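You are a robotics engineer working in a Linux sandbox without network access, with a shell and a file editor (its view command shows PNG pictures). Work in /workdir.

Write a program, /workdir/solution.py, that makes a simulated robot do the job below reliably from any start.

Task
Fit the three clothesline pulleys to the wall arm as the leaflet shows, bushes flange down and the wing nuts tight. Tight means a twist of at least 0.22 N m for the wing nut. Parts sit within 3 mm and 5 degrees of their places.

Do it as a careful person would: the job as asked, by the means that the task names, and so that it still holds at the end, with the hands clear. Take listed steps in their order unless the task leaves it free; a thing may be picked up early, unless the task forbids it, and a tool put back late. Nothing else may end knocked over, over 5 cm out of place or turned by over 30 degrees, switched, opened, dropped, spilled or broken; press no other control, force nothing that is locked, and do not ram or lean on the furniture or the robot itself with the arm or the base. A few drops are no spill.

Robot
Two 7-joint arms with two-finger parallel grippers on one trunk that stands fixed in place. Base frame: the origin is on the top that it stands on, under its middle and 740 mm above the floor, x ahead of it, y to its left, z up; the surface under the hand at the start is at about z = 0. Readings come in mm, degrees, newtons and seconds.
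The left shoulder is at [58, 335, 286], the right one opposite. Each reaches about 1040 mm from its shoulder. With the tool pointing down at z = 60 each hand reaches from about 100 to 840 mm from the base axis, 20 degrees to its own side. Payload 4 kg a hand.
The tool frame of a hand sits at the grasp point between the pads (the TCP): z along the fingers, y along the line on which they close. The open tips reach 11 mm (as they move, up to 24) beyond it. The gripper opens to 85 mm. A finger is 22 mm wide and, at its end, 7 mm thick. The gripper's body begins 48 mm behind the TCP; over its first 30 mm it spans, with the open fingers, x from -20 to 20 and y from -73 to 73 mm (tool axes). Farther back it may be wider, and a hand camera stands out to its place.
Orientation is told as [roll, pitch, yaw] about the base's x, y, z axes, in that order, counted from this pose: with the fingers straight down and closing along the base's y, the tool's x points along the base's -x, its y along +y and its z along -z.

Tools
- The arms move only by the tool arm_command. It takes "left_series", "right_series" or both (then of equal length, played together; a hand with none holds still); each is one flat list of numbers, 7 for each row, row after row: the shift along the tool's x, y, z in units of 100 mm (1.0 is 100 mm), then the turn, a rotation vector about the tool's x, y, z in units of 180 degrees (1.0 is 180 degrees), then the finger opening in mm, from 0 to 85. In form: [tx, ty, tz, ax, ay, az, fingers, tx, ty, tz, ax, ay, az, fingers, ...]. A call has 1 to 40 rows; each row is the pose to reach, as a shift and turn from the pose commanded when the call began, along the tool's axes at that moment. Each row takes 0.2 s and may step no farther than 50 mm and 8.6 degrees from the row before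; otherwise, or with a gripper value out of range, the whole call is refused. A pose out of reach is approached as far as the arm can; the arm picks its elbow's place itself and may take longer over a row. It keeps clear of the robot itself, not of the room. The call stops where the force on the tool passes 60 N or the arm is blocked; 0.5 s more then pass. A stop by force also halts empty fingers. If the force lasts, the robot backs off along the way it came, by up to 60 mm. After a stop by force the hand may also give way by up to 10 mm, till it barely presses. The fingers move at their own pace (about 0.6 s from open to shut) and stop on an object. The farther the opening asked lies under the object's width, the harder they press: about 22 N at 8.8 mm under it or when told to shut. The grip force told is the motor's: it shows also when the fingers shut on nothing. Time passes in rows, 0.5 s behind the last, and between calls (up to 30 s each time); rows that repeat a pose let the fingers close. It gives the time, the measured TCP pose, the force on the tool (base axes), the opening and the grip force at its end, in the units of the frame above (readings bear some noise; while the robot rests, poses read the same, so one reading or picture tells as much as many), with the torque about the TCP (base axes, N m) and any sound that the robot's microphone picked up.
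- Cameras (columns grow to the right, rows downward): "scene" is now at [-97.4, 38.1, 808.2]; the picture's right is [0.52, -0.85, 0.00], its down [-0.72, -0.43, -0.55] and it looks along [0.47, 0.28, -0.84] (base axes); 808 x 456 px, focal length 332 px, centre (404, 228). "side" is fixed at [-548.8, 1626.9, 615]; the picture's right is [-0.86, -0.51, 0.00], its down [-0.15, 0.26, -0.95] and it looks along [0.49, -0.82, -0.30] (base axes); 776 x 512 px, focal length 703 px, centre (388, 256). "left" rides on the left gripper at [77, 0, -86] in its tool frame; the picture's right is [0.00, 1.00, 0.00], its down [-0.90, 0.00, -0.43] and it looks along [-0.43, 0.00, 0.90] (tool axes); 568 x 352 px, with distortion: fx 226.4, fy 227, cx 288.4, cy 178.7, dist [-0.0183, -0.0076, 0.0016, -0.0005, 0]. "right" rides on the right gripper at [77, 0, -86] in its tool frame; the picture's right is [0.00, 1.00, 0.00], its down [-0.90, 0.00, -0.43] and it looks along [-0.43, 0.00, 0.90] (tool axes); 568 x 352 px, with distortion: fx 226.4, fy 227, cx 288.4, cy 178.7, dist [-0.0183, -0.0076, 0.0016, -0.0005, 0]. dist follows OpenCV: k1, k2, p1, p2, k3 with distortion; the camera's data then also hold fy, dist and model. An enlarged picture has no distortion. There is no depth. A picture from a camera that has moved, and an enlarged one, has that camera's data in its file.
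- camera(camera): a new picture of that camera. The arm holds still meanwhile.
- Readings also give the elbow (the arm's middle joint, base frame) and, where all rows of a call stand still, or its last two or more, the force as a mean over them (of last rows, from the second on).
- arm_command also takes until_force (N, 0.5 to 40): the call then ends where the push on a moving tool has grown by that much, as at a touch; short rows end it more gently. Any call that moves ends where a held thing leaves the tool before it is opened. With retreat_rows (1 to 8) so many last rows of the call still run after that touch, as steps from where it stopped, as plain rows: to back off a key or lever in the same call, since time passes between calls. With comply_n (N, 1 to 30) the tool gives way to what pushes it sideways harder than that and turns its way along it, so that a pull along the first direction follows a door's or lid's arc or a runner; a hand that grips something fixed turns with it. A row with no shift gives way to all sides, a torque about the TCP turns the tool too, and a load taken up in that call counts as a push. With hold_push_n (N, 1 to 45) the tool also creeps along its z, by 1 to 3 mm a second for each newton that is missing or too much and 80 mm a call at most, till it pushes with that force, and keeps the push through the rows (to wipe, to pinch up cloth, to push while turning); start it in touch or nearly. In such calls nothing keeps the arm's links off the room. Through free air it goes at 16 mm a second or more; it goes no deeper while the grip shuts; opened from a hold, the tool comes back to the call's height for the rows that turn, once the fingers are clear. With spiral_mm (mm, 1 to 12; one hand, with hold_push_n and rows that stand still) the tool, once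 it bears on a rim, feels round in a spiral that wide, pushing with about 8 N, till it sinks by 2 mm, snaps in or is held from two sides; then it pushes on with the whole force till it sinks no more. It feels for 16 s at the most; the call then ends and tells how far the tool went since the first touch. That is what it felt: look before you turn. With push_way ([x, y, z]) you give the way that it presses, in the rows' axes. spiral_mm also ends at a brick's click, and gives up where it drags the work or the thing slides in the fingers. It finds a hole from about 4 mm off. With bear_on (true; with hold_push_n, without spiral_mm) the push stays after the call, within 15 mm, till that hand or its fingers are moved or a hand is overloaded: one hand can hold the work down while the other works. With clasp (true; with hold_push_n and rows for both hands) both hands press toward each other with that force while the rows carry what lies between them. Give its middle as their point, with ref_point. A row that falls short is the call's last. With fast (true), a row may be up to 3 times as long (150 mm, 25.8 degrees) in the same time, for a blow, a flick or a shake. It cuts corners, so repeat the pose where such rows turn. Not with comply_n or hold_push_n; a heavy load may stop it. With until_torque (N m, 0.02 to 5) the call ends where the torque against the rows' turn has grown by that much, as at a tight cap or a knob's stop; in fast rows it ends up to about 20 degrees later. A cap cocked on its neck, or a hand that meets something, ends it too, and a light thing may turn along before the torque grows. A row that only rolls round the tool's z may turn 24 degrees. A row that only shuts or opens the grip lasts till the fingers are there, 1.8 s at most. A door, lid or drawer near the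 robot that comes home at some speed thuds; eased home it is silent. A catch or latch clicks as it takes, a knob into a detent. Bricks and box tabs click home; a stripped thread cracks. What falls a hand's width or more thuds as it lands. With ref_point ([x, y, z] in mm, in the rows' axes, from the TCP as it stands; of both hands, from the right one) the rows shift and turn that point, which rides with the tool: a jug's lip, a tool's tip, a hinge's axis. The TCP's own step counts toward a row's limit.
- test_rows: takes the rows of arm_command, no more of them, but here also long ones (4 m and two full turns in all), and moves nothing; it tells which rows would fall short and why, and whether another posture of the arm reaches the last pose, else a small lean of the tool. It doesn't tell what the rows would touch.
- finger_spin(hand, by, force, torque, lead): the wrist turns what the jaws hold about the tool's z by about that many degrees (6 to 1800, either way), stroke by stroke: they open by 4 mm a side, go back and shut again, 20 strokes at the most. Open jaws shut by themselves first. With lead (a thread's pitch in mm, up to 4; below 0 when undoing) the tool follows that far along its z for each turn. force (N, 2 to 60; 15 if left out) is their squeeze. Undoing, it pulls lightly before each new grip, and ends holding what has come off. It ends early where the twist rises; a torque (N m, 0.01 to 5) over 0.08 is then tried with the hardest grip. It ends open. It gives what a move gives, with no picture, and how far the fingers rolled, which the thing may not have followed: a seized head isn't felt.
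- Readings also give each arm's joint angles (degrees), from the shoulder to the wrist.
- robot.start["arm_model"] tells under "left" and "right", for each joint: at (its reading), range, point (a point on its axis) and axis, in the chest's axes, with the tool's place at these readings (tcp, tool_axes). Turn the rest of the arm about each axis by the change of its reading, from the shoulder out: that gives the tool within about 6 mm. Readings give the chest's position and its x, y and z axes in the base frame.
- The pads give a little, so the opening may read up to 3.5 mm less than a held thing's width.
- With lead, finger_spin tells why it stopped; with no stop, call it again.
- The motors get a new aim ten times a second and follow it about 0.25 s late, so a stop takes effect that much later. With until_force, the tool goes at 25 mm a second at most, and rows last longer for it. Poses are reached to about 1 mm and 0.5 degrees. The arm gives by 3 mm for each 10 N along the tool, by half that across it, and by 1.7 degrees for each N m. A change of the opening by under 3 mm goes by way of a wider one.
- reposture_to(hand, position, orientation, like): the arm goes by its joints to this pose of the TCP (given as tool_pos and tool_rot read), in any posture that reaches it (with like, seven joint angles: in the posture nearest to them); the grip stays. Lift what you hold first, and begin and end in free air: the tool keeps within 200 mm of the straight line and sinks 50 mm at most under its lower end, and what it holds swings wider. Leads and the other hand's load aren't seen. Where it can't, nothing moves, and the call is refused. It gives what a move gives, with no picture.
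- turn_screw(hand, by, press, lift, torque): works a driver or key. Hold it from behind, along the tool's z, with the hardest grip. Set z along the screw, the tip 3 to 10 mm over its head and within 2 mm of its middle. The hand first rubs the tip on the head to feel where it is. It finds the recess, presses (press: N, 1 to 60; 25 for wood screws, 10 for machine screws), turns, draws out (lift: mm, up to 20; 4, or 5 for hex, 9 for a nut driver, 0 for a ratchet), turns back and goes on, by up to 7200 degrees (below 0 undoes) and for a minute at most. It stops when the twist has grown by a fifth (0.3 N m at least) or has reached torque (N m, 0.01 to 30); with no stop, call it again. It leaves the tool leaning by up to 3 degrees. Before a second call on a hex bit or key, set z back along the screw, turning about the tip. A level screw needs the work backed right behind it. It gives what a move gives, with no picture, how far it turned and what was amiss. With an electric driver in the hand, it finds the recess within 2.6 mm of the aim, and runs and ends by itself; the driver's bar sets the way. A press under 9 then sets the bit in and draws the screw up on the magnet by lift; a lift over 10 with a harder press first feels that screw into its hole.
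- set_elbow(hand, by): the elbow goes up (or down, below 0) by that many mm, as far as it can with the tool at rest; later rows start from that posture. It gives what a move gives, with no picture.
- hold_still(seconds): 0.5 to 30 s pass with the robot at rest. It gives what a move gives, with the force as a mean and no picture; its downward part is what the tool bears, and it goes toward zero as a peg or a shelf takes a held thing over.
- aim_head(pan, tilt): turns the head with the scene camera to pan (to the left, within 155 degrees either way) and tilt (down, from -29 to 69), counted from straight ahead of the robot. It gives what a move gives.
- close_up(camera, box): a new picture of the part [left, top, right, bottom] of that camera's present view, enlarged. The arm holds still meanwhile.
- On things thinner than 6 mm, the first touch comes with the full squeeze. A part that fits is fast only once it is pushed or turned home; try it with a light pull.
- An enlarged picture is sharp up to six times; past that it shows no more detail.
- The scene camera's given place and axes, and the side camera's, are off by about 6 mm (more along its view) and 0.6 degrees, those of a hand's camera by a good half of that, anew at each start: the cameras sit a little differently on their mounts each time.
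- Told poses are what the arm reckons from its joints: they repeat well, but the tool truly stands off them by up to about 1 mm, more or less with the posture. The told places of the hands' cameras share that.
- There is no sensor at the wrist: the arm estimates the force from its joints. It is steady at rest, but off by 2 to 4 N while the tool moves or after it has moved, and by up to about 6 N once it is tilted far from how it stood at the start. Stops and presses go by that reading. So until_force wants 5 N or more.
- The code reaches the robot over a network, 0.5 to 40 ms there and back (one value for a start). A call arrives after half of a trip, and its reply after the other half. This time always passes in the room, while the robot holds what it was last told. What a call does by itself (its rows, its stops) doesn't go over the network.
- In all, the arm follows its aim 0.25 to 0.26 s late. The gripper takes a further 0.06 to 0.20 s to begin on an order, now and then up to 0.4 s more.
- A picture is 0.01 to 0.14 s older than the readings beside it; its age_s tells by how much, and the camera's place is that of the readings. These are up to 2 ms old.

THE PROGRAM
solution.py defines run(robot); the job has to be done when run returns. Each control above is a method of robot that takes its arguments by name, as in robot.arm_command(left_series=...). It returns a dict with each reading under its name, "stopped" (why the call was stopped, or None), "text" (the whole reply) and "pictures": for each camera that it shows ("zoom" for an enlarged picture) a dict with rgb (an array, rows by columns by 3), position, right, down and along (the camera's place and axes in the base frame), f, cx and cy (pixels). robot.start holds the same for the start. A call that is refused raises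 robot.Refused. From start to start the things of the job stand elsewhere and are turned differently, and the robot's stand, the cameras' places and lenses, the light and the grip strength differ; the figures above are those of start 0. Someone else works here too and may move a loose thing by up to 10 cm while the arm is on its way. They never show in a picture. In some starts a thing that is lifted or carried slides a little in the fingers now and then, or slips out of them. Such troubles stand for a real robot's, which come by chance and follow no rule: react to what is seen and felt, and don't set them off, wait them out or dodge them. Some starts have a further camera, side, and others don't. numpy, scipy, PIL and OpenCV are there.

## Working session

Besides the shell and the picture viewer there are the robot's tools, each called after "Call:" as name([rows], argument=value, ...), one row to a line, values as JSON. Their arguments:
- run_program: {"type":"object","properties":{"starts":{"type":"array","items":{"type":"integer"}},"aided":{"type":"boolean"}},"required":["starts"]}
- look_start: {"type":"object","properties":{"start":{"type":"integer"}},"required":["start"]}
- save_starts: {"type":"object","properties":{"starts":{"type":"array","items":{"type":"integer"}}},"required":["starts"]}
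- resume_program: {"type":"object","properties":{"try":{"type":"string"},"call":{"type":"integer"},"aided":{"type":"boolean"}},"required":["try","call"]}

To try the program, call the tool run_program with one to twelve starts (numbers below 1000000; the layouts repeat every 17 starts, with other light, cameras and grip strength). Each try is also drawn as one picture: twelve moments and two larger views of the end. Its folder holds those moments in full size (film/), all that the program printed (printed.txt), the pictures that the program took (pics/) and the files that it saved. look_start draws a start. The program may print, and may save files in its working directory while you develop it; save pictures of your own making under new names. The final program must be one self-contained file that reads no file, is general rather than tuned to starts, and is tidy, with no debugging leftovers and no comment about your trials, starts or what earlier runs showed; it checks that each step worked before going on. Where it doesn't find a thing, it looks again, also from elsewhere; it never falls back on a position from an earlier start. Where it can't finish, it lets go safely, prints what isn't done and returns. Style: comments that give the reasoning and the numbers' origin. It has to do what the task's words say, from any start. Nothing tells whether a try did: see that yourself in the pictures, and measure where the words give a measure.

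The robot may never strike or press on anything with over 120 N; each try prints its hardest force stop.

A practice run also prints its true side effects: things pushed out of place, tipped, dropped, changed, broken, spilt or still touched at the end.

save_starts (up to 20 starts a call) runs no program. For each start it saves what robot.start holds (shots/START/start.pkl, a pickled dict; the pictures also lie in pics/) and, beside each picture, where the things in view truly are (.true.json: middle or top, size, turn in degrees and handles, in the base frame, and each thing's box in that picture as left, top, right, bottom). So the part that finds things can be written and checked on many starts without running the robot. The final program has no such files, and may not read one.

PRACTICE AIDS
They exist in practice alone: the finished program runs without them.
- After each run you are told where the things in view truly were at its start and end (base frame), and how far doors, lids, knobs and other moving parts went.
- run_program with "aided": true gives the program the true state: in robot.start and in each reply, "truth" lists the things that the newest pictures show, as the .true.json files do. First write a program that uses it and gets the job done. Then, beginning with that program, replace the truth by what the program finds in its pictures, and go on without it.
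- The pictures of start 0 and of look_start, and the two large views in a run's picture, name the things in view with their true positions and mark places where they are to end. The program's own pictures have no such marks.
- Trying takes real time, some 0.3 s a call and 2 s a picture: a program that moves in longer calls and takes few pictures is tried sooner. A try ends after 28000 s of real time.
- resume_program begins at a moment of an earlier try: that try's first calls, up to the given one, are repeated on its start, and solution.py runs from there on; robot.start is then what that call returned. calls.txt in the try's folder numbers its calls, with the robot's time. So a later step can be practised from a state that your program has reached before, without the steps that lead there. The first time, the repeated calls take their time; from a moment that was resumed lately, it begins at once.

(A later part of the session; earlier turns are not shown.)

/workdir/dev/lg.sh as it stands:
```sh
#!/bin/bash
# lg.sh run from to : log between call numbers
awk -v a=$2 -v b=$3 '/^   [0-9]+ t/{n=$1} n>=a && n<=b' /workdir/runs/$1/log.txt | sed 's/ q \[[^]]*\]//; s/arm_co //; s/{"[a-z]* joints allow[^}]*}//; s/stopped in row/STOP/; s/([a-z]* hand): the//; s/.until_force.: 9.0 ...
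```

View /workdir/tmp/show.png

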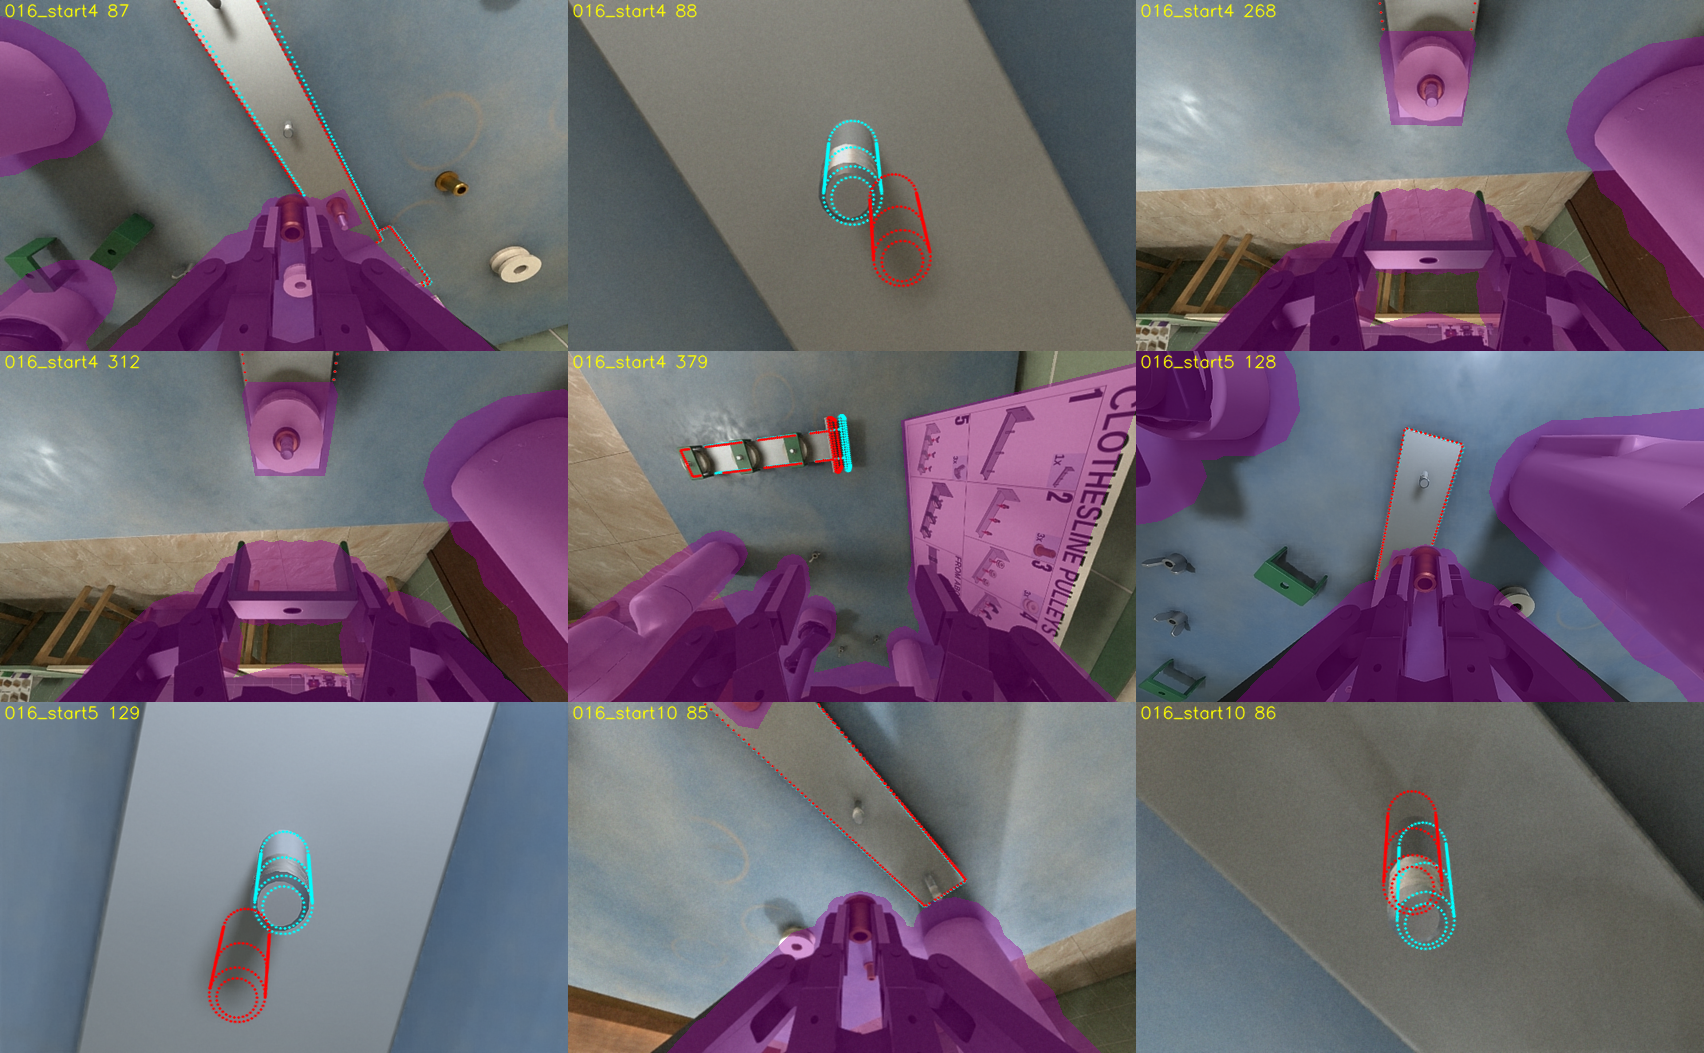

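```bash
cd /workdir; dev/lg.sh 016_start5 129 232 200 | grep -v "^ *travel ->\|^TRAVEL\|make_room\|MAKE_ROOM\|identify"
```

```text
 locate stud 0.12 [ 74.3 189.4 0. -0. -0. 171.8] moved [13.1 -5.1 0. ] true [186.0,176.0] z0.0 yaw 172.0 tilt 0 0.1s
PRINT Trying anew: the wall arm is not where it was.
STEP at call 129 real 319 cpu 20 [1,1,0] [array([3.8,1.6,3.1]),array([-0.1,-1.7,-2.6])] loose 9
MEASURE_WALL_ARM
 130 t200 repost r 0 [98.5,117.7,220.0] [0.1,0.0,4.8] F [1.2,0.8,0.2] T 0.06 op 14.8 
 131 t206 repost r 0 [433.0,114.2,219.9] [0.0,-0.2,-130.0] F [-2.9,1.5,0.4] T 0.11 op 14.8 
 find_deck -> (0.8345018,[170.96 177.84 0. 0. 0. -8.5 ]) 0.1s
 locate wall arm 0.55 [140.5 180.4 -0.3 -0. 0. -8.2] moved [-8.2 -0.6 -0.3] true [186.0,176.0] z0.0 yaw 172.0 tilt 0 0.1s
 locate wall arm 0.51 [140.5 180.6 -0.3 0. -0. 171.9] moved [-13.1 -0. -0.3] true [186.0,176.0] z0.0 yaw 172.0 tilt 0 0.1s
STEP at call 133 real 338 cpu 22 [1,1,0] [array([3.8,1.6,3.1]),array([-0.1,-1.7,-2.6])] loose 9
PUT_DOWN right
 134 t209 repost r 0 [379.3,160.1,126.1] [0.1,-0.2,-120.0] F [0.7,1.4,1.4] T 0.09 op 14.8 
SCAN right
 clue wing nut 0.94 [328. 168.]
 locate wing nut 0.17 [304.1 176.2 -0. -0. 0. 11.2] moved [-21.8 9.6 -0. ] true [394.0,92.0] z0.0 yaw 139.0 tilt 0 0.2s
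 clue wing nut 0.54 [356. 196.]
 locate wing nut 0.13 [354. 191. -0. 0. -0. -84.] moved [-0.6 -4.3 -0. ] true [394.0,92.0] z0.0 yaw 139.0 tilt 0 0.2s
REFIT_LOAD right
 locate flanged bush 0.73 [ 380.3 161.1 96.1 0.1 0. -121.2] moved [ 0.4 0.5 -0. ] true [380.0,161.0] z96.0 yaw -80.0 tilt 0 0.1s
 locate flanged bush 0.65 [ 379.1 159. 91. 0.2 2.9 -120.1] moved [-0.8 -1.7 -5.2] true [380.0,161.0] z96.0 yaw -80.0 tilt 0 0.2s
 140 t215 r 20 {f} [380.2,159.7,61.4] [-0.2,0.1,-119.0] F [1.4,0.3,0.9] T 0.1 op 14.8 STOP 18 force on the tool changed by as much as was asked; the commanded pose now lies on the row's line,as far al
PRINT Trying anew: the bush met something above the table.
 141 t217 r 6 [379.6,159.2,126.8] [-0.2,0.2,-118.9] F [1.6,1.3,-1.0] T 0.07 op 14.8 
STEP at call 141 real 357 cpu 23 [1,1,0] [array([3.8,1.6,3.1]),array([-0.1,-1.7,-2.6])] loose 9
PUT_DOWN right
 142 t219 repost r 0 [279.4,259.6,126.2] [-0.1,-0.2,-133.5] F [-1.1,-0.3,2.2] T 0.2 op 14.8 
SCAN right
 clue wing nut 0.49 [356. 200.]
 locate wing nut 0.10 [350.8 187.2 0. -0. -0. 16. ] moved [-5.2 -9.7 0. ] true [394.0,92.0] z0.0 yaw 139.0 tilt 0 0.2s
REFIT_LOAD right
 locate flanged bush 0.74 [ 279.9 260.2 96.2 0.2 -0.2 -137.3] moved [-0.1 0.2 -0. ] true [280.0,260.0] z96.0 yaw -93.0 tilt 0 0.1s
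 locate flanged bush 0.67 [ 279.1 259.3 92.6 0.2 6.8 -134.9] moved [-1. -0.7 -3.7] true [280.0,260.0] z96.0 yaw -93.0 tilt 0 0.2s
 147 t225 r 20 {f} [279.4,258.8,37.1] [-0.1,-0.2,-131.5] F [-0.6,-0.4,1.2] T 0.13 op 14.8 
 148 t226 r 3 {f} [279.7,259.6,31.3] [-0.1,-0.2,-131.5] F [0.5,0.6,6.5] T 0.19 op 14.8 
 149 t227 r 1 [279.5,259.3,28.9] [-0.1,-0.2,-131.0] F [-0.1,0.1,2.4] T 0.17 op 28.9 
 150 t229 r 8 [279.7,259.1,119.4] [-0.1,-0.1,-131.0] F [1.0,1.9,-0.4] T 0.19 op 28.9 
STEP at call 150 real 377 cpu 23 [1,1,0] [array([3.8,1.6,3.1]),array([-0.1,-1.7,-2.6])] loose 10
SEARCH bush
PAIRING bush
 pairing -> (bush[ 280. 260. 0. -135.] tilt 0,2,(right,load(w15 lean 0),0.00),(right,load(w15 lean 0),0.00)) 0.1s
PICK (right,load(w15 lean 0),0.00) bush[ 280. 260. 0. -135.] tilt 0
 151 t230 r 1 [279.7,259.1,119.3] [-0.1,-0.2,-131.0] F [1.6,1.1,0.2] T 0.16 op 28.9 
 152 t231 repost r 0 [279.3,260.1,119.2] [-0.1,-0.2,-134.8] F [-0.2,0.9,-0.7] T 0.19 op 28.9 
 locate flanged bush 0.89 [280.3 259.8 0.1 -0.1 -0.1 -0. ] moved [ 0.3 -0.2 0.1] true [280.0,260.0] z0.0 yaw -91.0 tilt 0 0.1s
SCAN right
 clue wing nut 0.47 [356. 200.]
 locate wing nut 0.16 [363.4 184.5 -0. -0. -0. 26.1] moved [ 6.9 -12.8 -0. ] true [394.0,92.0] z0.0 yaw 139.0 tilt 0 0.2s
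 157 t237 r 19 {f} [280.0,259.7,30.6] [-0.1,-0.2,-139.2] F [0.2,1.2,0.8] T 0.08 op 28.9 
 158 t238 r 1 [280.0,259.8,30.8] [-0.1,-0.2,-139.2] F [1.0,1.3,0.8] T 0.08 op 14.8 
 159 t240 r 8 [280.4,259.4,127.4] [-0.1,-0.2,-139.2] F [-0.9,-0.1,-1.8] T 0.1 op 14.8 
MOUNT right 2
 160 t242 repost r 0 [225.2,145.4,127.1] [0.2,-0.1,-158.1] F [-0.6,1.1,-1.4] T 0.15 op 14.8 
 locate wall arm 0.74 [140.6 181.2 -0.3 0. 0.1 -8. ] moved [ 0.1 0.8 -0.3] true [186.0,176.0] z0.0 yaw 172.0 tilt 0 0.0s
 locate stud 0.60 [268.1 163.9 0. 0. -0. -8. ] moved [1.3 0.5 0. ] true [186.0,176.0] z0.0 yaw 172.0 tilt 0 0.1s
REFIT_LOAD right
 locate flanged bush 0.73 [ 225.4 145.7 96.1 0.3 0.1 -158.1] moved [0.1 0.1 0.1] true [226.0,146.0] z96.0 yaw -109.0 tilt 0 0.1s
 locate flanged bush 0.63 [ 223.4 144.9 91.6 0.4 2.7 -158.1] moved [-1.9 -0.7 -4.4] true [226.0,146.0] z96.0 yaw -109.0 tilt 0 0.2s
 165 t246 r 9 [268.1,163.4,89.8] [-0.2,-0.2,-158.1] F [1.5,-1.0,1.2] T 0.12 op 14.8 
 167 t250 r 19 {f} [267.9,163.6,70.7] [-0.2,-0.3,-158.1] F [-1.0,0.1,2.6] T 0.14 op 14.8 STOP 12 force on the tool changed by as much as was asked; the commanded pose now lies on the row's line,as far
 168 t252 r 5 [268.0,164.0,127.3] [-0.2,-0.2,-158.1] F [-0.8,0.6,-0.8] T 0.05 op 14.8 
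 169 t252 repost r 0 [226.6,147.1,127.6] [-0.3,-0.2,-158.1] F [-0.3,0.9,0.5] T 0.19 op 14.8 
 locate wall arm 0.74 [141.8 180.9 -0.3 0. 0.1 -8. ] moved [-0.1 -0.8 -0.3] true [186.0,176.0] z0.0 yaw 172.0 tilt 0 0.0s
 locate stud 0.62 [268.1 163.9 0. 0. 0. -8. ] moved [0. 0.7 0. ] true [186.0,176.0] z0.0 yaw 172.0 tilt 0 0.1s
REFIT_LOAD right
 locate flanged bush 0.74 [ 226.8 147.2 96.2 -0. -0.1 -158.1] moved [ 0. -0.1 0. ] true [227.0,147.0] z97.0 yaw -109.0 tilt 0 0.1s
 locate flanged bush 0.74 [ 226.8 147.1 96.3 0.2 -0.1 -158.1] moved [ 0.1 -0.1 0.1] true [227.0,147.0] z97.0 yaw -109.0 tilt 0 0.2s
 174 t256 r 9 [268.3,163.7,89.2] [-0.2,-0.3,-158.1] F [-0.6,2.2,1.3] T 0.24 op 14.8 
 176 t260 r 19 {f} [268.2,163.5,70.8] [-0.2,-0.3,-158.1] F [-1.9,0.0,2.6] T 0.29 op 14.8 STOP 12 force on the tool changed by as much as was asked; the commanded pose now lies on the row's line,as far
 177 t262 r 5 [267.9,163.8,127.0] [-0.2,-0.3,-158.1] F [-1.2,1.9,0.4] T 0.15 op 14.8 
 178 t263 repost r 0 [226.2,146.8,127.0] [-0.2,-0.2,-158.1] F [0.4,0.8,-0.8] T 0.21 op 14.8 
 locate wall arm 0.74 [141.7 180.9 -0.3 0. 0.1 -8. ] moved [-0.1 -0.7 -0.3] true [186.0,176.0] z0.0 yaw 172.0 tilt 0 0.0s
 locate stud 0.61 [267.9 163.8 0. -0. 0. -8. ] moved [-0. 0.7 0. ] true [186.0,176.0] z0.0 yaw 172.0 tilt 0 0.1s
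REFIT_LOAD right
 locate flanged bush 0.73 [ 226.5 146.9 95.8 0.1 -0.1 -158.2] moved [ 0.1 -0.1 -0. ] true [227.0,147.0] z96.0 yaw -109.0 tilt 0 0.1s
 locate flanged bush 0.73 [ 226.5 146.9 95.7 0.1 -0. -158.1] moved [ 0. -0.1 -0.1] true [227.0,147.0] z96.0 yaw -109.0 tilt 0 0.2s
 183 t267 r 9 [268.4,163.9,89.7] [-0.2,-0.3,-158.1] F [-0.9,1.7,2.8] T 0.27 op 14.8 
 185 t271 r 19 {f} [267.9,163.5,70.4] [-0.2,-0.3,-158.1] F [-1.4,0.8,3.3] T 0.24 op 14.8 STOP 12 force on the tool changed by as much as was asked; the commanded pose now lies on the row's line,as far
 186 t272 r 5 [268.0,163.9,127.8] [-0.2,-0.3,-158.1] F [-0.9,0.0,-1.4] T 0.08 op 14.8 
PRINT Trying anew: the bush does not go onto the stud.
STEP at call 186 real 448 cpu 25 [1,1,0] [array([3.8,1.6,3.1]),array([-0.1,-1.7,-2.6])] loose 9
PUT_DOWN right
 187 t274 repost r 0 [279.4,259.8,126.3] [-0.2,0.0,-179.8] F [-0.7,-0.5,1.5] T 0.08 op 14.8 
SCAN right
 clue wing nut 0.47 [356. 196.]
 locate wing nut 0.11 [336.2 172.8 -0. 0. 0. 39.4] moved [-19.7 -21.8 -0. ] true [394.0,92.0] z0.0 yaw 139.0 tilt 0 0.2s
REFIT_LOAD right
 locate flanged bush 0.82 [ 279.7 259.9 95.9 0. 0.2 -179.8] moved [-0. 0.3 -0. ] true [280.0,260.0] z96.0 yaw -131.0 tilt 0 0.1s
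 locate flanged bush 0.83 [ 279.7 259.9 95.9 -0. 0.3 -179.8] moved [-0. 0.3 -0. ] true [280.0,260.0] z96.0 yaw -131.0 tilt 0 0.2s
 192 t280 r 20 {f} [279.5,259.8,36.7] [-0.2,0.0,-179.7] F [-0.3,0.5,1.5] T 0.16 op 14.8 
 193 t282 r 3 {f} [279.9,260.0,30.8] [-0.2,0.0,-179.7] F [-0.1,-1.0,6.1] T 0.15 op 14.8 
 194 t283 r 1 [279.9,259.6,29.1] [-0.2,0.0,-179.7] F [-0.2,3.0,2.1] T 0.13 op 28.9 
 195 t285 r 8 [279.8,259.6,119.8] [-0.2,0.0,-179.7] F [-0.8,-0.8,-1.0] T 0.07 op 28.9 
STEP at call 195 real 466 cpu 26 [1,1,0] [array([3.8,1.6,3.1]),array([-0.1,-1.7,-2.6])] loose 10
CHECK_STUD 2
 196 t287 repost r 0 [226.3,182.1,127.4] [-0.3,0.0,157.3] F [-1.0,2.8,0.2] T 0.04 op 28.9 
 197 t289 r 1 [226.6,181.1,127.1] [-0.2,0.0,156.9] F [0.1,2.3,-0.9] T 0.07 op 85.1 
INSPECT_STUD right 2
 locate flanged bush 0.89 [267.8 164.8 15.9 -0.2 0.1 -8. ] moved [-0.2 1. -0.1] true [268.0,165.0] z16.0 yaw -38.0 tilt 0 0.1s
 inspect_stud -> True 0.1s
STEP at call 199 real 472 cpu 26 [1,1,1] [array([3.8,1.6,3.1]),array([-0.1,-1.7,-2.6])] loose 10
SEARCH sheave
PAIRING sheave
 pairing -> (sheave[216. 326. 0. -72.] tilt 0,1,(right,load(w48 lean 0),0.00),(right,load(w48 lean 0),0.00)) 0.2s
PICK (right,load(w48 lean 0),0.00) sheave[216. 326. 0. -72.] tilt 0
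 200 t291 r 1 [226.6,181.1,127.0] [-0.2,0.0,156.9] F [-0.8,2.4,-1.1] T 0.03 op 62.5 
 201 t292 repost l 0 [240.2,544.4,219.9] [0.1,-0.1,-130.0] F [-0.3,0.8,0.3] T 0.08 op 28.9 
 202 t295 repost r 0 [216.1,326.4,113.7] [0.1,0.1,123.7] F [-0.3,-0.4,2.5] T 0.15 op 62.5 
 locate pulley sheave 0.87 [216.4 331.5 -0. -0. 0. 0. ] moved [-0.1 5.3 -0. ] true [217.0,331.0] z0.0 yaw 23.0 tilt 0 0.1s
SCAN right
 206 t301 r 21 {f} [216.3,331.6,22.1] [0.0,0.1,124.2] F [-1.1,2.3,3.0] T 0.21 op 62.5 
 207 t302 r 1 [216.4,331.7,22.3] [0.0,0.0,124.2] F [-1.4,3.6,3.1] T 0.18 op 47.4 
 208 t305 r 10 [216.3,331.5,133.9] [0.0,0.1,124.2] F [1.4,-0.8,-1.7] T 0.06 op 47.4 
MOUNT right 1
 209 t306 repost l 0 [240.2,544.4,219.9] [0.1,-0.1,-130.0] F [-0.4,0.9,0.8] T 0.14 op 28.9 
 210 t309 repost r 0 [261.6,72.0,219.8] [0.3,-0.1,152.0] F [-2.6,0.8,-1.1] T 0.1 op 47.4 
 211 t311 repost r 0 [119.3,184.6,133.3] [-0.2,-0.1,171.9] F [0.6,0.0,1.2] T 0.01 op 47.4 
 locate wall arm 0.72 [141.7 181.6 -0.5 -0. -0. -8. ] moved [ 0. 0. -0.5] true [186.0,176.0] z0.0 yaw 172.0 tilt 0 0.1s
 locate flanged bush 0.85 [164.6 179.1 16. -0.1 -0. -8. ] moved [ 0.6 0.6 -0. ] true [165.0,179.0] z16.0 yaw 168.0 tilt 0 0.1s
 locate stud 0.75 [164.2 178.9 0.1 0. -0. -8. ] moved [-0.4 -0.1 0.1] true [186.0,176.0] z0.0 yaw 172.0 tilt 0 0.1s
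REFIT_LOAD right
 locate pulley sheave 0.78 [119.3 185.1 110.9 0. -0.2 172.4] moved [0. 0.3 0.1] true [120.0,185.0] z111.0 yaw 71.0 tilt 0 0.1s
 locate pulley sheave 0.78 [119.4 185. 111.1 0.2 -0.1 171.9] moved [0.1 0.2 0.3] true [120.0,185.0] z111.0 yaw 71.0 tilt 0 0.3s
 217 t315 r 11 [163.8,178.7,81.3] [-0.1,0.0,171.4] F [-0.9,1.9,3.7] T 0.23 op 47.4 
 219 t320 r 18 {f} [164.3,178.4,40.9] [-0.1,0.0,171.3] F [-0.4,0.7,5.1] T 0.27 op 47.4 
 220 t321 r 1 [164.2,178.4,40.0] [0.0,0.0,171.3] F [0.8,1.7,1.4] T 0.28 op 61.0 
 221 t323 r 7 [164.2,178.5,115.4] [-0.1,0.0,171.3] F [-0.6,0.3,-1.2] T 0.09 op 61.0 
INSPECT_STUD right 1
 locate pulley sheave 0.76 [164.6 178. 18.7 -0.2 -0. -8. ] moved [ 0.4 -0.9 -0.3] true [165.0,178.0] z19.0 yaw 70.0 tilt 0 0.1s
 inspect_stud -> True 0.1s
STEP at call 223 real 523 cpu 27 [1,2,1] [array([3.8,1.6,3.1]),array([-0.1,-1.7,-2.6])] loose 9
SEARCH sheave
PAIRING sheave
 pairing -> (sheave[356. 290. 0. 92.] tilt 0,0,(right,load(w48 lean 0),0.00),(right,load(w48 lean 0),0.00)) 0.1s
PICK (right,load(w48 lean 0),0.00) sheave[356. 290. 0. 92.] tilt 0
 224 t326 r 1 [163.8,178.6,114.8] [0.0,0.0,171.3] F [0.0,-0.4,0.5] T 0.12 op 62.2 
 225 t329 repost r 0 [355.8,290.6,113.6] [-0.1,0.0,151.8] F [-1.4,0.5,1.9] T 0.18 op 62.2 
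 locate pulley sheave 0.85 [355.2 295.1 0.2 -0. 0. -0. ] moved [-0.5 4.7 0.2] true [355.0,295.0] z0.0 yaw -174.0 tilt 0 0.1s
SCAN right
 229 t334 r 20 {f} [355.0,295.4,22.5] [-0.2,-0.1,146.6] F [-0.4,0.6,0.6] T 0.16 op 62.2 
 230 t336 r 1 [355.4,295.8,24.5] [-0.1,0.0,146.6] F [-2.8,1.0,3.4] T 0.16 op 0.0 
LOSE sheave[ 355. 295. 0. -124.] tilt 0
PRINT Trying anew: the fingers did not close on the sheave.
 231 t337 r 1 [356.0,296.5,24.7] [-0.3,0.0,146.6] F [-2.6,1.3,3.3] T 0.21 op 13.7 
 232 t339 r 9 [354.8,294.8,120.1] [-0.1,0.0,146.6] F [-1.8,0.4,-0.2] T 0.04 op 14.1 
STEP at call 232 real 536 cpu 28 [1,2,1] [array([3.8,1.6,3.1]),array([-0.1,-1.7,-2.6])] loose 8
SEARCH sheave
```

```bash
cd /workdir; F='^ *travel ->\|^TRAVEL\|make_room\|MAKE_ROOM\|identify'; dev/lg.sh 016_start13 279 302 200 | grep -v "$F"; echo ....; dev/lg.sh 016_start13 448 470 200 | grep -v "$F"
```

```text
 279 t455 repost l 0 [400.2,25.4,142.7] [0.0,-0.3,72.7] F [0.6,-0.3,-1.8] T 0.13 op 40.4 
 280 t458 repost l 0 [270.3,256.5,125.9] [-0.1,-0.2,105.8] F [-0.3,-0.5,-0.4] T 0.08 op 40.4 
 locate wall arm 0.81 [283. 130.7 -0.2 -0. -0. -89. ] moved [-1.2 -0.1 -0.2] true [283.0,130.0] z0.0 yaw -89.0 tilt 0 0.0s
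 locate line guard 0.73 [282.3 213.7 8.7 -0. -0.1 -88.8] moved [0.7 0.5 0.1] true [281.0,213.0] z9.0 yaw -89.0 tilt 0 0.2s
 locate stud 0.64 [282. 213.2 0. -0. 0. -89. ] moved [-0.3 -0.4 0. ] true [283.0,130.0] z0.0 yaw -89.0 tilt 0 0.1s
REFIT_LOAD left
 locate wing nut 0.60 [272.4 256.3 95.7 -0.2 -0.2 105.4] moved [ 2. -0.5 -0. ] true [271.0,255.0] z96.0 yaw -151.0 tilt 1 0.1s
 locate wing nut 0.60 [272.5 256.4 95.6 -0.7 0.1 104.8] moved [ 2. -0.4 -0.2] true [271.0,255.0] z96.0 yaw -151.0 tilt 1 0.3s
 286 t462 l 9 [279.9,213.8,89.1] [-0.1,-0.2,106.2] F [-0.7,-0.3,0.0] T 0.2 op 40.4 
 288 t465 l 5 {f} [280.2,213.9,82.1] [0.0,-0.2,106.2] F [-0.2,0.7,0.2] T 0.19 op 40.0 STOP 5 force on the tool changed by as much as was asked; the commanded pose now lies on the row's line,as far alo
 289 t467 l 12 [281.4,214.8,82.6] [-0.1,0.0,42.0] F [-2.0,-2.2,1.4] T -0.05 op 15.2 STOP 10 held thing left the tool; the commanded pose is now the measured one 
PRINT Trying anew: the left arm did not get there: STOP 10 held thing left the tool; the commanded pose is now the measured one.
 290 t469 l 4 [282.6,214.5,126.2] [-0.2,-0.2,42.3] F [-0.4,-0.1,-1.6] T 0.12 op 4.0 
STEP at call 290 real 689 cpu 52 [3,3,3] [array([1.9,0.6,0.8]),array([-1.4,3.1,-3.4])] loose 2
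PUT_DOWN left
 291 t476 repost l 0 [378.5,148.5,126.0] [0.2,-0.2,-179.9] F [-0.4,0.0,0.3] T 0.3 op 4.0 
SCAN left
 clue wing nut 0.33 [348. 212.]
 locate wing nut 0.15 [341. 201.4 -0. -0. 0. -36.9] moved [ -4.6 -12.1 -0. ] true [380.0,148.0] z90.0 yaw 0.0 tilt 0 0.3s
 clue wing nut 0.32 [ 28. 544.]
 locate wing nut 0.11 [ 12.9 548.3 -0. 0. 0. 57.4] moved [-5.5 -4.6 -0. ] true [380.0,148.0] z90.0 yaw 0.0 tilt 0 0.3s
 clue wing nut 0.29 [ 24. -216.]
 locate wing nut 0.11 [ 10.7 -215.3 -0. -0. 0. -59.7] moved [-3.6 8.8 -0. ] true [386.0,-86.0] z0.0 yaw 145.0 tilt 0 0.3s
 clue wing nut 0.27 [348. 96.]
 locate wing nut 0.15 [343.5 97.9 -0. -0. 0. -30.1] moved [-2.1 3. -0. ] true [380.0,148.0] z90.0 yaw 0.0 tilt 0 0.2s
 clue wing nut 0.23 [352. -4.]
REFIT_LOAD left
 locate wing nut 0.24 [384.3 148.8 96. 0.1 -0.2 178.3] moved [ 4.8 -1.4 -0. ] true [380.0,148.0] z90.0 yaw 0.0 tilt 0 0.1s
 locate wing nut 0.07 [372.1 148.3 83.7 0.2 -36.3 179.5] moved [ -7.4 -1.8 -12.3] true [380.0,148.0] z90.0 yaw 0.0 tilt 0 0.2s
 299 t483 l 20 {f} [379.5,147.9,43.7] [0.2,-0.2,-179.9] F [0.9,0.3,0.2] T 0.13 op 0.0 STOP 20 held thing left the tool; the commanded pose is now the measured one 
PRINT Trying anew: the wing nut has left the left hand.
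LOSE wing nut[380. 150. 14. 180.] tilt 0
 300 t484 l 1 [379.5,147.9,43.7] [0.2,-0.2,-179.9] F [1.4,0.2,0.5] T 0.09 op 14.0 
 301 t486 l 7 [379.7,147.9,120.8] [0.3,-0.1,-179.9] F [-1.2,0.8,-0.9] T 0.1 op 14.0 
STEP at call 301 real 717 cpu 53 [3,3,3] [array([1.9,0.6,0.8]),array([-1.4,3.1,-3.4])] loose 2
CHECK_STUD 0
 302 t488 repost l 0 [242.2,223.1,125.1] [0.1,-19.8,166.2] F [-0.7,0.3,0.0] T 0.06 op 14.0 
....
 locate wing nut 0.85 [290. 110.4 44.3 -0.2 -0.1 68.3] moved [-0.6 1.1 -0.1] true [289.0,109.0] z45.0 yaw 159.0 tilt 0 0.5s
 449 t774 l 4 [291.6,108.1,115.6] [-0.1,0.4,132.8] F [-0.8,-0.6,-0.5] T 0.13 op 56.8 
STEP at call 449 real 1241 cpu 126 [3,4,3] [array([1.9,0.6,0.8]),array([-1.4,3.1,-3.4])] loose 2
MEASURE_WALL_ARM
 450 t779 repost l 0 [239.7,115.5,380.3] [-0.1,0.0,-170.2] F [2.4,1.3,-2.2] T 0.0 op 56.8 
 find_deck -> (0.82776594,[292.97 108.94 0. 0. 0. -87.5 ]) 0.2s
 locate wall arm 0.67 [289.7 130.5 -0.1 0. 0. -87.2] moved [-2.2 -0.9 -0.1] true [288.0,131.0] z0.0 yaw -87.0 tilt 0 0.2s
 locate wall arm 0.24 [290.4 118.1 0. 0. -0. 92.9] moved [-1.9 -8.4 0. ] true [288.0,131.0] z0.0 yaw -87.0 tilt 0 0.2s
STEP at call 452 real 1250 cpu 128 [3,4,3] [array([1.9,0.6,0.8]),array([-1.4,3.1,-3.4])] loose 2
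SEARCH wing nut
BEST_SHIFT
 best_shift -> arr(3,) 0.0s
PAIRING wing nut
 pairing -> (wing nut[383. 147. 0. 90.] tilt 0,2,(left,load(w41 lean 0),0.00),(left,load(w41 lean 0),0.00)) 0.7s
PICK (left,load(w41 lean 0),0.00) wing nut[383. 147. 0. 90.] tilt 0
 453 t782 l 1 [239.9,115.7,380.0] [-0.1,0.0,-170.2] F [1.6,1.3,-1.8] T 0.02 op 54.9 
 454 t786 repost l 0 [382.6,146.6,115.8] [0.0,0.2,-90.4] F [-0.7,-1.6,-1.0] T 0.11 op 54.9 
 locate wing nut 0.74 [380.6 148.3 -0.4 0. -0.1 -90.3] moved [-2.1 1.6 -0.4] true [379.0,148.0] z0.0 yaw 0.0 tilt 0 0.2s
 locate wing nut 0.24 [ 380.8 149.2 12.2 -180. 60. 68.4] moved [ 7.4 2.5 -0.2] true [379.0,148.0] z0.0 yaw 0.0 tilt 0 0.4s
 locate wing nut 0.19 [ 402.2 141.4 9.5 135.5 75.9 -143.6] moved [30.1 -5.3 -0.1] true [379.0,148.0] z0.0 yaw 0.0 tilt 0 0.4s
 locate wing nut 0.23 [ 402. 141.3 9.6 -135.5 75.9 -52.5] moved [29.8 -5.4 -0.1] true [379.0,148.0] z0.0 yaw 0.0 tilt 0 0.4s
 locate wing nut 0.20 [387.6 148.9 7.2 49. -0. -88.4] moved [13. 2.2 0. ] true [379.0,148.0] z0.0 yaw 0.0 tilt 0 0.4s
 find_leaning -> (0.73,[380.59 147.87 -1.18 -0.1 0.79 89.7 ]) 16.4s
SCAN left
 clue wing nut 0.24 [355. 103.]
 458 t810 l 19 {f} [381.1,148.4,29.8] [0.0,0.2,-90.4] F [0.3,-2.2,-0.9] T 0.09 op 54.9 
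 459 t811 l 1 [381.0,148.4,29.9] [0.0,0.2,-90.5] F [1.2,-1.6,-0.3] T 0.1 op 40.4 
 460 t814 l 8 [380.1,148.9,126.4] [0.0,0.2,-90.4] F [0.6,-0.4,-1.3] T 0.19 op 40.4 
MOUNT left 2
 461 t816 repost l 0 [301.4,-22.6,126.1] [0.1,0.3,-101.4] F [0.0,0.2,-2.4] T 0.19 op 0.0 stopped held thing left the tool; the commanded pose is now the measured one {'heard': 'thud','stopped (left ha
PRINT Trying anew: the wing nut has left the left hand.
LOSE wing nut[ 301. -22. 96. -101.] tilt 0
 462 t816 l 1 [302.0,-21.8,126.3] [0.1,0.4,-101.3] F [-0.2,0.3,-2.7] T 0.21 op 14.0 
STEP at call 462 real 1297 cpu 147 [3,4,3] [array([1.9,0.6,0.8]),array([-1.4,3.1,-3.4])] loose 1
SEARCH wing nut
 463 t821 repost r 0 [313.8,-447.9,379.8] [0.2,0.0,154.9] F [-0.4,-0.5,1.0] T 0.19 op 77.2 
 464 t826 repost l 0 [209.7,-230.4,379.8] [-0.2,0.0,165.0] F [0.4,-1.4,-0.7] T 0.11 op 14.0 
SCAN left
 clue wing nut 1.10 [364. 116.]
 locate wing nut 0.25 [369.9 116. -0. 0. 0. -44.2] moved [ 5.1 -3.6 -0. ] true [361.0,122.0] z-8.0 yaw -106.0 tilt 99 0.3s
 locate wing nut 0.34 [365.2 104.9 12.4 180. 60.1 128.8] moved [ 9.7 -14.7 -0. ] true [361.0,122.0] z-8.0 yaw -106.0 tilt 99 0.4s
 locate wing nut 0.46 [374.6 115.2 9.6 134.6 76. -62.1] moved [20.3 -4.4 0. ] true [361.0,122.0] z-8.0 yaw -106.0 tilt 99 0.4s
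 locate wing nut 0.29 [ 365.2 121.9 9.6 -135.5 75.9 133.4] moved [10.9 2.3 -0. ] true [361.0,122.0] z-8.0 yaw -106.0 tilt 99 0.4s
 locate wing nut 0.32 [ 363. 101.1 7.3 49.1 0. -172. ] moved [ 6.2 -18.5 0. ] true [361.0,122.0] z-8.0 yaw -106.0 tilt 99 0.4s
 find_leaning -> (0.48,[ 369.36 84.48 22.52 51.08 -32.63 -134.41]) 17.9s
RESCUE wing nut[375. 115. 10. -62.] tilt 100
 rescue -> False 0.1s
BEST_SHIFT
 best_shift -> arr(3,) 0.0s
PAIRING wing nut
RESCUE wing nut[ 584. -222. 0. -97.] tilt 0
PICK (left,load(w18 lean 18),17.02) wing nut[ 584. -222. 0. -97.] tilt 0
 468 t848 l 1 [210.0,-230.4,379.8] [-0.2,-0.1,165.1] F [-0.4,0.4,-2.3] T 0.09 op 32.0 
 469 t851 repost l 0 [318.0,-38.6,380.1] [0.1,0.2,-174.5] F [-0.3,-1.1,-1.0] T 0.18 op 32.0 
 470 t861 repost l 0 [582.9,-222.2,120.5] [0.0,-18.3,-7.0] F [-0.3,-0.3,-2.0] T 0.01 op 32.0 
```

```bash
cd /workdir; F='^ *travel ->\|^TRAVEL\|make_room\|MAKE_ROOM\|identify'; dev/lg.sh 016_start15 440 492 200 | grep -v "$F"; echo ....; dev/lg.sh 016_start15 580 596 200 | grep -v "$F"
```

```text
 440 t699 r 1 [157.2,193.8,73.2] [-0.1,0.3,-103.9] F [-1.0,-4.7,9.6] T 0.51 op 16.5 
 441 t700 r 1 [157.1,193.7,73.2] [0.0,0.5,-106.8] F [-1.3,-5.1,8.7] T 0.63 op 16.5 
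 twist -> (90.12,True) 0.0s
 442 t701 r 1 [157.1,193.5,73.0] [0.1,0.4,-106.7] F [0.0,-0.7,-1.0] T 0.04 op 55.7 
 locate wing nut 0.82 [ 156.8 192.4 45.4 0.3 0. -169.7] moved [-0.8 0.5 0.1] true [157.0,192.0] z45.0 yaw -80.0 tilt 0 0.5s
 445 t704 r 4 [156.8,192.7,115.7] [-0.4,0.4,-108.0] F [-0.9,-1.0,-1.5] T 0.02 op 55.7 
STEP at call 445 real 1139 cpu 66 [3,4,3] [array([ 4.8,2.5,-0.5]),array([-5.7,0.3,-6.2])] loose 2
MEASURE_WALL_ARM
 446 t708 repost r 0 [138.6,112.9,220.1] [0.1,-0.1,-99.9] F [-0.5,0.6,0.3] T 0.03 op 55.7 
 447 t710 repost r 0 [-15.1,93.4,380.1] [0.2,0.2,-79.9] F [1.0,-1.3,0.1] T -0.07 op 55.7 
 find_deck -> (0.8454823,[196.55 199.51 0. 0. 0. 11. ]) 0.2s
 locate wall arm 0.33 [166.6 194.2 -0. -0. -0. 10.8] moved [-7.9 -1.1 -0. ] true [179.0,196.0] z0.0 yaw -170.0 tilt 0 0.2s
 locate wall arm 0.77 [ 180.3 196.8 0.1 0. 0. -169.2] moved [1. 0.7 0.1] true [179.0,196.0] z0.0 yaw -170.0 tilt 0 0.2s
STEP at call 449 real 1148 cpu 68 [3,4,3] [array([ 4.8,2.5,-0.5]),array([-5.7,0.3,-6.2])] loose 2
SEARCH wing nut
BEST_SHIFT
 best_shift -> arr(3,) 0.0s
PAIRING wing nut
 pairing -> (wing nut[ 366. -287. 0. -50.] tilt 0,2,(right,load(w41 lean 5),1.00),(right,load(w41 lean 5),1.00)) 0.6s
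PICK (right,load(w41 lean 5),1.00) wing nut[ 366. -287. 0. -50.] tilt 0
 450 t712 r 1 [-14.8,93.4,380.0] [0.2,0.1,-80.0] F [0.5,-1.1,0.1] T -0.05 op 55.7 
 451 t715 repost r 0 [298.9,-6.2,229.8] [2.3,3.0,-156.5] F [-2.0,1.0,-0.7] T 0.02 op 55.7 
 452 t718 repost r 0 [365.6,-285.7,116.1] [0.0,4.8,129.7] F [-0.6,0.4,-1.2] T 0.01 op 55.7 
 locate wing nut 0.75 [ 365.2 -287. 0.2 -0. 0.2 -39.6] moved [-1.2 -0.2 0.2] true [366.0,-288.0] z0.0 yaw -130.0 tilt 0 0.2s
SCAN right
 456 t730 repost r 0 [366.2,-287.6,116.7] [0.0,5.0,-39.8] F [-0.6,0.7,0.0] T 0.06 op 55.7 
 locate wing nut 0.72 [ 366.6 -288.6 0.2 0. -0.2 -39.4] moved [ 1.6 -1.7 0.2] true [366.0,-288.0] z0.0 yaw -130.0 tilt 0 0.2s
SCAN right
 460 t733 repost r 0 [366.5,-287.5,176.3] [0.0,5.0,-39.8] F [-0.4,0.4,-0.6] T -0.04 op 55.7 
 461 t736 repost r 0 [367.2,-289.1,116.4] [-0.2,5.0,-39.2] F [0.1,-0.3,-1.2] T -0.04 op 55.7 
 locate wing nut 0.71 [ 366.7 -287.3 0.2 0. -0.2 -39.6] moved [0.2 1.3 0.2] true [366.0,-288.0] z0.0 yaw -130.0 tilt 0 0.2s
SCAN right
 465 t741 repost r 0 [367.7,-288.1,175.9] [0.0,4.9,-39.8] F [-0.3,-0.3,-0.3] T -0.05 op 55.7 
 466 t742 repost r 0 [367.5,-287.9,116.0] [0.0,4.9,-39.8] F [-0.7,-0.8,1.0] T 0.01 op 55.7 
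 locate wing nut 0.74 [ 366.5 -288.5 0.2 0. -0.2 -39.5] moved [-0.2 -1.3 0.2] true [366.0,-288.0] z0.0 yaw -130.0 tilt 0 0.2s
SCAN right
PRINT Trying anew: the place is not where it is seen from afar.
STEP at call 469 real 1191 cpu 70 [3,4,3] [array([ 4.8,2.5,-0.5]),array([-5.7,0.3,-6.2])] loose 2
SEARCH wing nut
BEST_SHIFT
 best_shift -> arr(3,) 0.0s
PAIRING wing nut
 pairing -> (wing nut[ 367. -289. 0. -40.] tilt 0,2,(right,load(w41 lean 0),0.00),(right,load(w41 lean 0),0.00)) 0.6s
PICK (right,load(w41 lean 0),0.00) wing nut[ 367. -289. 0. -40.] tilt 0
 470 t754 repost r 0 [366.4,-288.8,115.4] [-0.1,0.2,140.7] F [-0.7,0.2,-0.5] T 0.06 op 55.7 
 locate wing nut 0.74 [ 365.3 -287.4 0.3 -0. 0.2 -39.7] moved [-1.3 1.2 0.3] true [366.0,-288.0] z0.0 yaw -130.0 tilt 0 0.3s
SCAN right
 clue wing nut 0.20 [ 291. -249.]
 474 t760 r 19 {f} [365.3,-287.7,30.0] [-0.1,0.2,140.2] F [-0.4,-0.3,0.7] T 0.01 op 55.7 
 475 t762 r 1 [365.2,-287.6,30.0] [-0.1,0.2,140.2] F [-0.2,-0.1,0.6] T 0.04 op 40.5 
 476 t764 r 8 [364.8,-287.4,126.3] [0.0,0.1,140.2] F [0.1,0.1,-1.8] T -0.02 op 40.5 
MOUNT right 2
 477 t764 repost l 0 [422.6,499.1,380.0] [0.0,-0.1,-154.9] F [0.0,-0.7,0.8] T -0.05 op 59.6 
 478 t768 repost r 0 [378.1,-128.7,128.6] [0.0,-0.2,-147.2] F [-1.0,-1.1,-0.2] T -0.01 op 0.0 stopped held thing left the tool; the commanded pose is now the measured one {'heard': 'thud','stopped (ri
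PRINT Trying anew: the wing nut has left the right hand.
LOSE wing nut[ 378. -129. 99. -147.] tilt 0
 479 t769 r 1 [378.2,-128.9,128.7] [0.0,-0.2,-147.3] F [-1.0,-0.6,0.1] T 0.05 op 14.1 
STEP at call 479 real 1223 cpu 71 [3,4,3] [array([ 4.8,2.5,-0.5]),array([-5.7,0.3,-6.2])] loose 1
SEARCH wing nut
 480 t774 repost r 0 [239.4,-115.4,380.2] [0.0,0.2,-130.0] F [-0.2,-0.9,-0.3] T 0.0 op 14.1 
SCAN right
 clue wing nut 1.48 [ 396. -144.]
 locate wing nut 0.23 [ 393.9 -156.7 0. -0. 0. 16.9] moved [ -3.2 -11.8 0. ] true [397.0,-145.0] z-7.0 yaw 82.0 tilt 119 0.2s
 locate wing nut 0.65 [ 407. -146.7 12.4 180. 60.1 -7.5] moved [19.2 -1.8 0. ] true [397.0,-145.0] z-7.0 yaw 82.0 tilt 119 0.4s
 locate wing nut 0.29 [ 406.3 -147. 9.6 135.6 75.9 -53.4] moved [19.8 -2.1 -0. ] true [397.0,-145.0] z-7.0 yaw 82.0 tilt 119 0.4s
 locate wing nut 0.32 [ 406.1 -146.5 9.5 -135.9 75.8 36.1] moved [19.5 -1.6 -0.1] true [397.0,-145.0] z-7.0 yaw 82.0 tilt 119 0.4s
 locate wing nut 0.30 [ 407.8 -141.8 7.2 49. 0. -63.4] moved [18.8 3.1 -0. ] true [397.0,-145.0] z-7.0 yaw 82.0 tilt 119 0.4s
 find_leaning -> (0.51,[ 409.92 -150.68 -5.75 -170.69 70.83 -1.46]) 16.4s
RESCUE wing nut[ 407. -147. 12. -8.] tilt 120
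PICK (right,load(w41 lean 120),0.00) wing nut[ 407. -147. 12. -8.] tilt 120
 484 t794 r 1 [239.7,-115.4,379.9] [0.0,0.1,-130.0] F [0.3,-1.1,0.1] T 0.09 op 55.2 
 485 t798 repost r 0 [393.4,-145.2,115.1] [-0.2,-0.1,172.7] F [-0.2,0.4,0.8] T -0.03 op 55.2 
 locate wing nut 0.19 [ 405.1 -145.5 -0. 0. -0. -18.4] moved [ 5.7 0.1 -0. ] true [397.0,-145.0] z-7.0 yaw 82.0 tilt 119 0.2s
 locate wing nut 0.62 [ 405.5 -145.7 12.2 180. 60.1 -7.5] moved [15.3 -0.1 -0.2] true [397.0,-145.0] z-7.0 yaw 82.0 tilt 119 0.4s
 locate wing nut 0.18 [ 398.4 -162.6 9.6 135.5 75.9 -109. ] moved [ 9.5 -17. -0. ] true [397.0,-145.0] z-7.0 yaw 82.0 tilt 119 0.4s
 locate wing nut 0.27 [ 390.5 -149.8 9.7 -135.8 75.8 171.1] moved [ 1.6 -4.2 0. ] true [397.0,-145.0] z-7.0 yaw 82.0 tilt 119 0.4s
 locate wing nut 0.23 [ 409.5 -147.7 7.1 49. -0.1 -160.8] moved [18.1 -2.2 -0.1] true [397.0,-145.0] z-7.0 yaw 82.0 tilt 119 0.4s
 find_leaning -> (0.38,[ 411.16 -148.57 11.56 25.07 2.24 -147.99]) 16.9s
SCAN right
 489 t822 r 20 {f} [391.7,-144.2,24.3] [-0.2,-0.1,172.7] F [-0.8,0.1,0.3] T 0.0 op 55.2 
 490 t823 r 1 [391.7,-144.2,24.3] [-0.2,-0.1,172.7] F [-0.6,0.2,0.6] T 0.0 op 40.5 
 491 t826 r 9 [391.6,-143.9,123.4] [-0.2,0.0,172.7] F [-1.0,-1.0,-1.5] T 0.04 op 40.5 
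PUT_DOWN right arr(3,3) 
PRINT Trying anew: no posture with a free way to it reaches the place.
STEP at call 491 real 1323 cpu 116 [3,4,3] [array([ 4.8,2.5,-0.5]),array([-5.7,0.3,-6.2])] loose 1
PUT_DOWN right
 492 t834 repost r 0 [265.4,0.6,123.7] [-0.2,-0.1,172.7] F [-0.3,-0.4,1.6] T -0.09 op 40.5 
SCAN right
....
REFIT_LOAD right
 locate wing nut 0.54 [ 159.8 51. 111.8 -179.6 -60.3 -6.9] moved [-1.1 0.2 -0.1] true [172.0,49.0] z93.0 yaw -97.0 tilt 115 0.1s
 locate wing nut 0.76 [ 161. 51. 112.6 -178. -64.5 -8.1] moved [0.1 0.1 0.7] true [172.0,49.0] z93.0 yaw -97.0 tilt 115 0.3s
 583 t1160 r 20 {f} [176.9,48.8,29.2] [0.3,1.8,171.8] F [0.0,-1.0,1.3] T -0.07 op 40.7 
 584 t1162 r 4 {f} [177.1,49.1,24.7] [0.5,1.9,171.8] F [-0.7,-1.8,9.2] T -0.02 op 40.7 
 585 t1163 r 1 [176.8,48.9,24.7] [0.4,1.8,171.8] F [-0.9,-1.0,1.2] T -0.01 op 54.3 
 586 t1165 r 8 [176.4,48.5,116.7] [0.3,1.8,171.8] F [-1.3,-0.1,-1.6] T -0.07 op 54.3 
STEP at call 586 real 1896 cpu 298 [3,4,3] [array([ 4.8,2.5,-0.5]),array([-5.7,0.3,-6.2])] loose 3
SEARCH wing nut
RESCUE wing nut[211. 164. 28. 2.] tilt 136
 rescue -> False 0.1s
RESCUE wing nut[161. 51. 12. -8.] tilt 120
PICK (right,load(w41 lean 120),3.00) wing nut[161. 51. 12. -8.] tilt 120
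 587 t1166 r 1 [176.4,48.2,116.1] [0.3,1.8,171.8] F [-1.2,0.1,-1.3] T -0.01 op 54.3 
 588 t1167 repost r 0 [174.5,48.8,116.1] [-0.1,0.3,172.8] F [-0.8,0.1,0.0] T -0.01 op 54.3 
 locate wing nut 0.22 [176.7 49.8 0.1 0. 0.1 -62.3] moved [ 5.1 -0.1 0.1] true [171.0,50.0] z-7.0 yaw -98.0 tilt 119 0.2s
 locate wing nut 0.61 [ 160.3 51.8 12.3 -180. 60.2 172.1] moved [-2.1 1.9 -0. ] true [171.0,50.0] z-7.0 yaw -98.0 tilt 119 0.4s
 locate wing nut 0.27 [ 168.9 31.3 9.7 135.8 75.8 -168.3] moved [ 7.7 -18.6 0. ] true [171.0,50.0] z-7.0 yaw -98.0 tilt 119 0.4s
 locate wing nut 0.25 [ 166.7 32.7 9.5 -135.8 75.8 -78.1] moved [ 5.6 -17.2 -0.1] true [171.0,50.0] z-7.0 yaw -98.0 tilt 119 0.4s
 locate wing nut 0.17 [160. 50.5 7.1 49. 0. 126.9] moved [-3.6 0.6 -0.1] true [171.0,50.0] z-7.0 yaw -98.0 tilt 119 0.4s
 find_leaning -> (0.65,[ 160.25 51.81 11.59 -178.34 64.11 174.01]) 17.6s
SCAN right
 592 t1192 r 20 {f} [174.0,49.7,23.1] [0.0,0.2,172.3] F [-0.2,-1.5,0.6] T 0.0 op 54.3 
 593 t1194 r 1 [173.9,49.7,24.4] [0.0,0.2,172.3] F [0.0,-1.4,0.3] T 0.0 op 40.5 
 594 t1196 r 9 [174.1,49.4,122.6] [-0.2,0.3,172.3] F [0.2,-0.1,-1.1] T -0.1 op 0.0 STOP 9 held thing left the tool; the commanded pose is now the measured one 
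PRINT Trying anew: the wing nut has left the right hand.
LOSE wing nut[160. 51. 111. -8.] tilt 120
 595 t1197 r 1 [174.0,49.4,122.5] [-0.2,0.3,172.3] F [0.4,-0.3,-1.2] T 0.0 op 14.1 
STEP at call 595 real 1946 cpu 318 [3,4,3] [array([ 4.8,2.5,-0.5]),array([-5.7,0.3,-6.2])] loose 2
SEARCH wing nut
RESCUE wing nut[211. 164. 28. 2.] tilt 136
 rescue -> False 0.1s
BEST_SHIFT
 best_shift -> arr(3,) 0.0s
PAIRING wing nut
 pairing -> (wing nut[ 246. -291. 0. -69.] tilt 0,0,(left,load(w41 lean 5),8.00),(left,load(w41 lean 5),8.00)) 0.6s
PICK (left,load(w41 lean 5),8.00) wing nut[ 246. -291. 0. -69.] tilt 0
 596 t1199 l 1 [422.6,499.1,380.0] [0.0,-0.1,-154.9] F [-0.9,-2.0,0.0] T 0.05 op 55.2 
```

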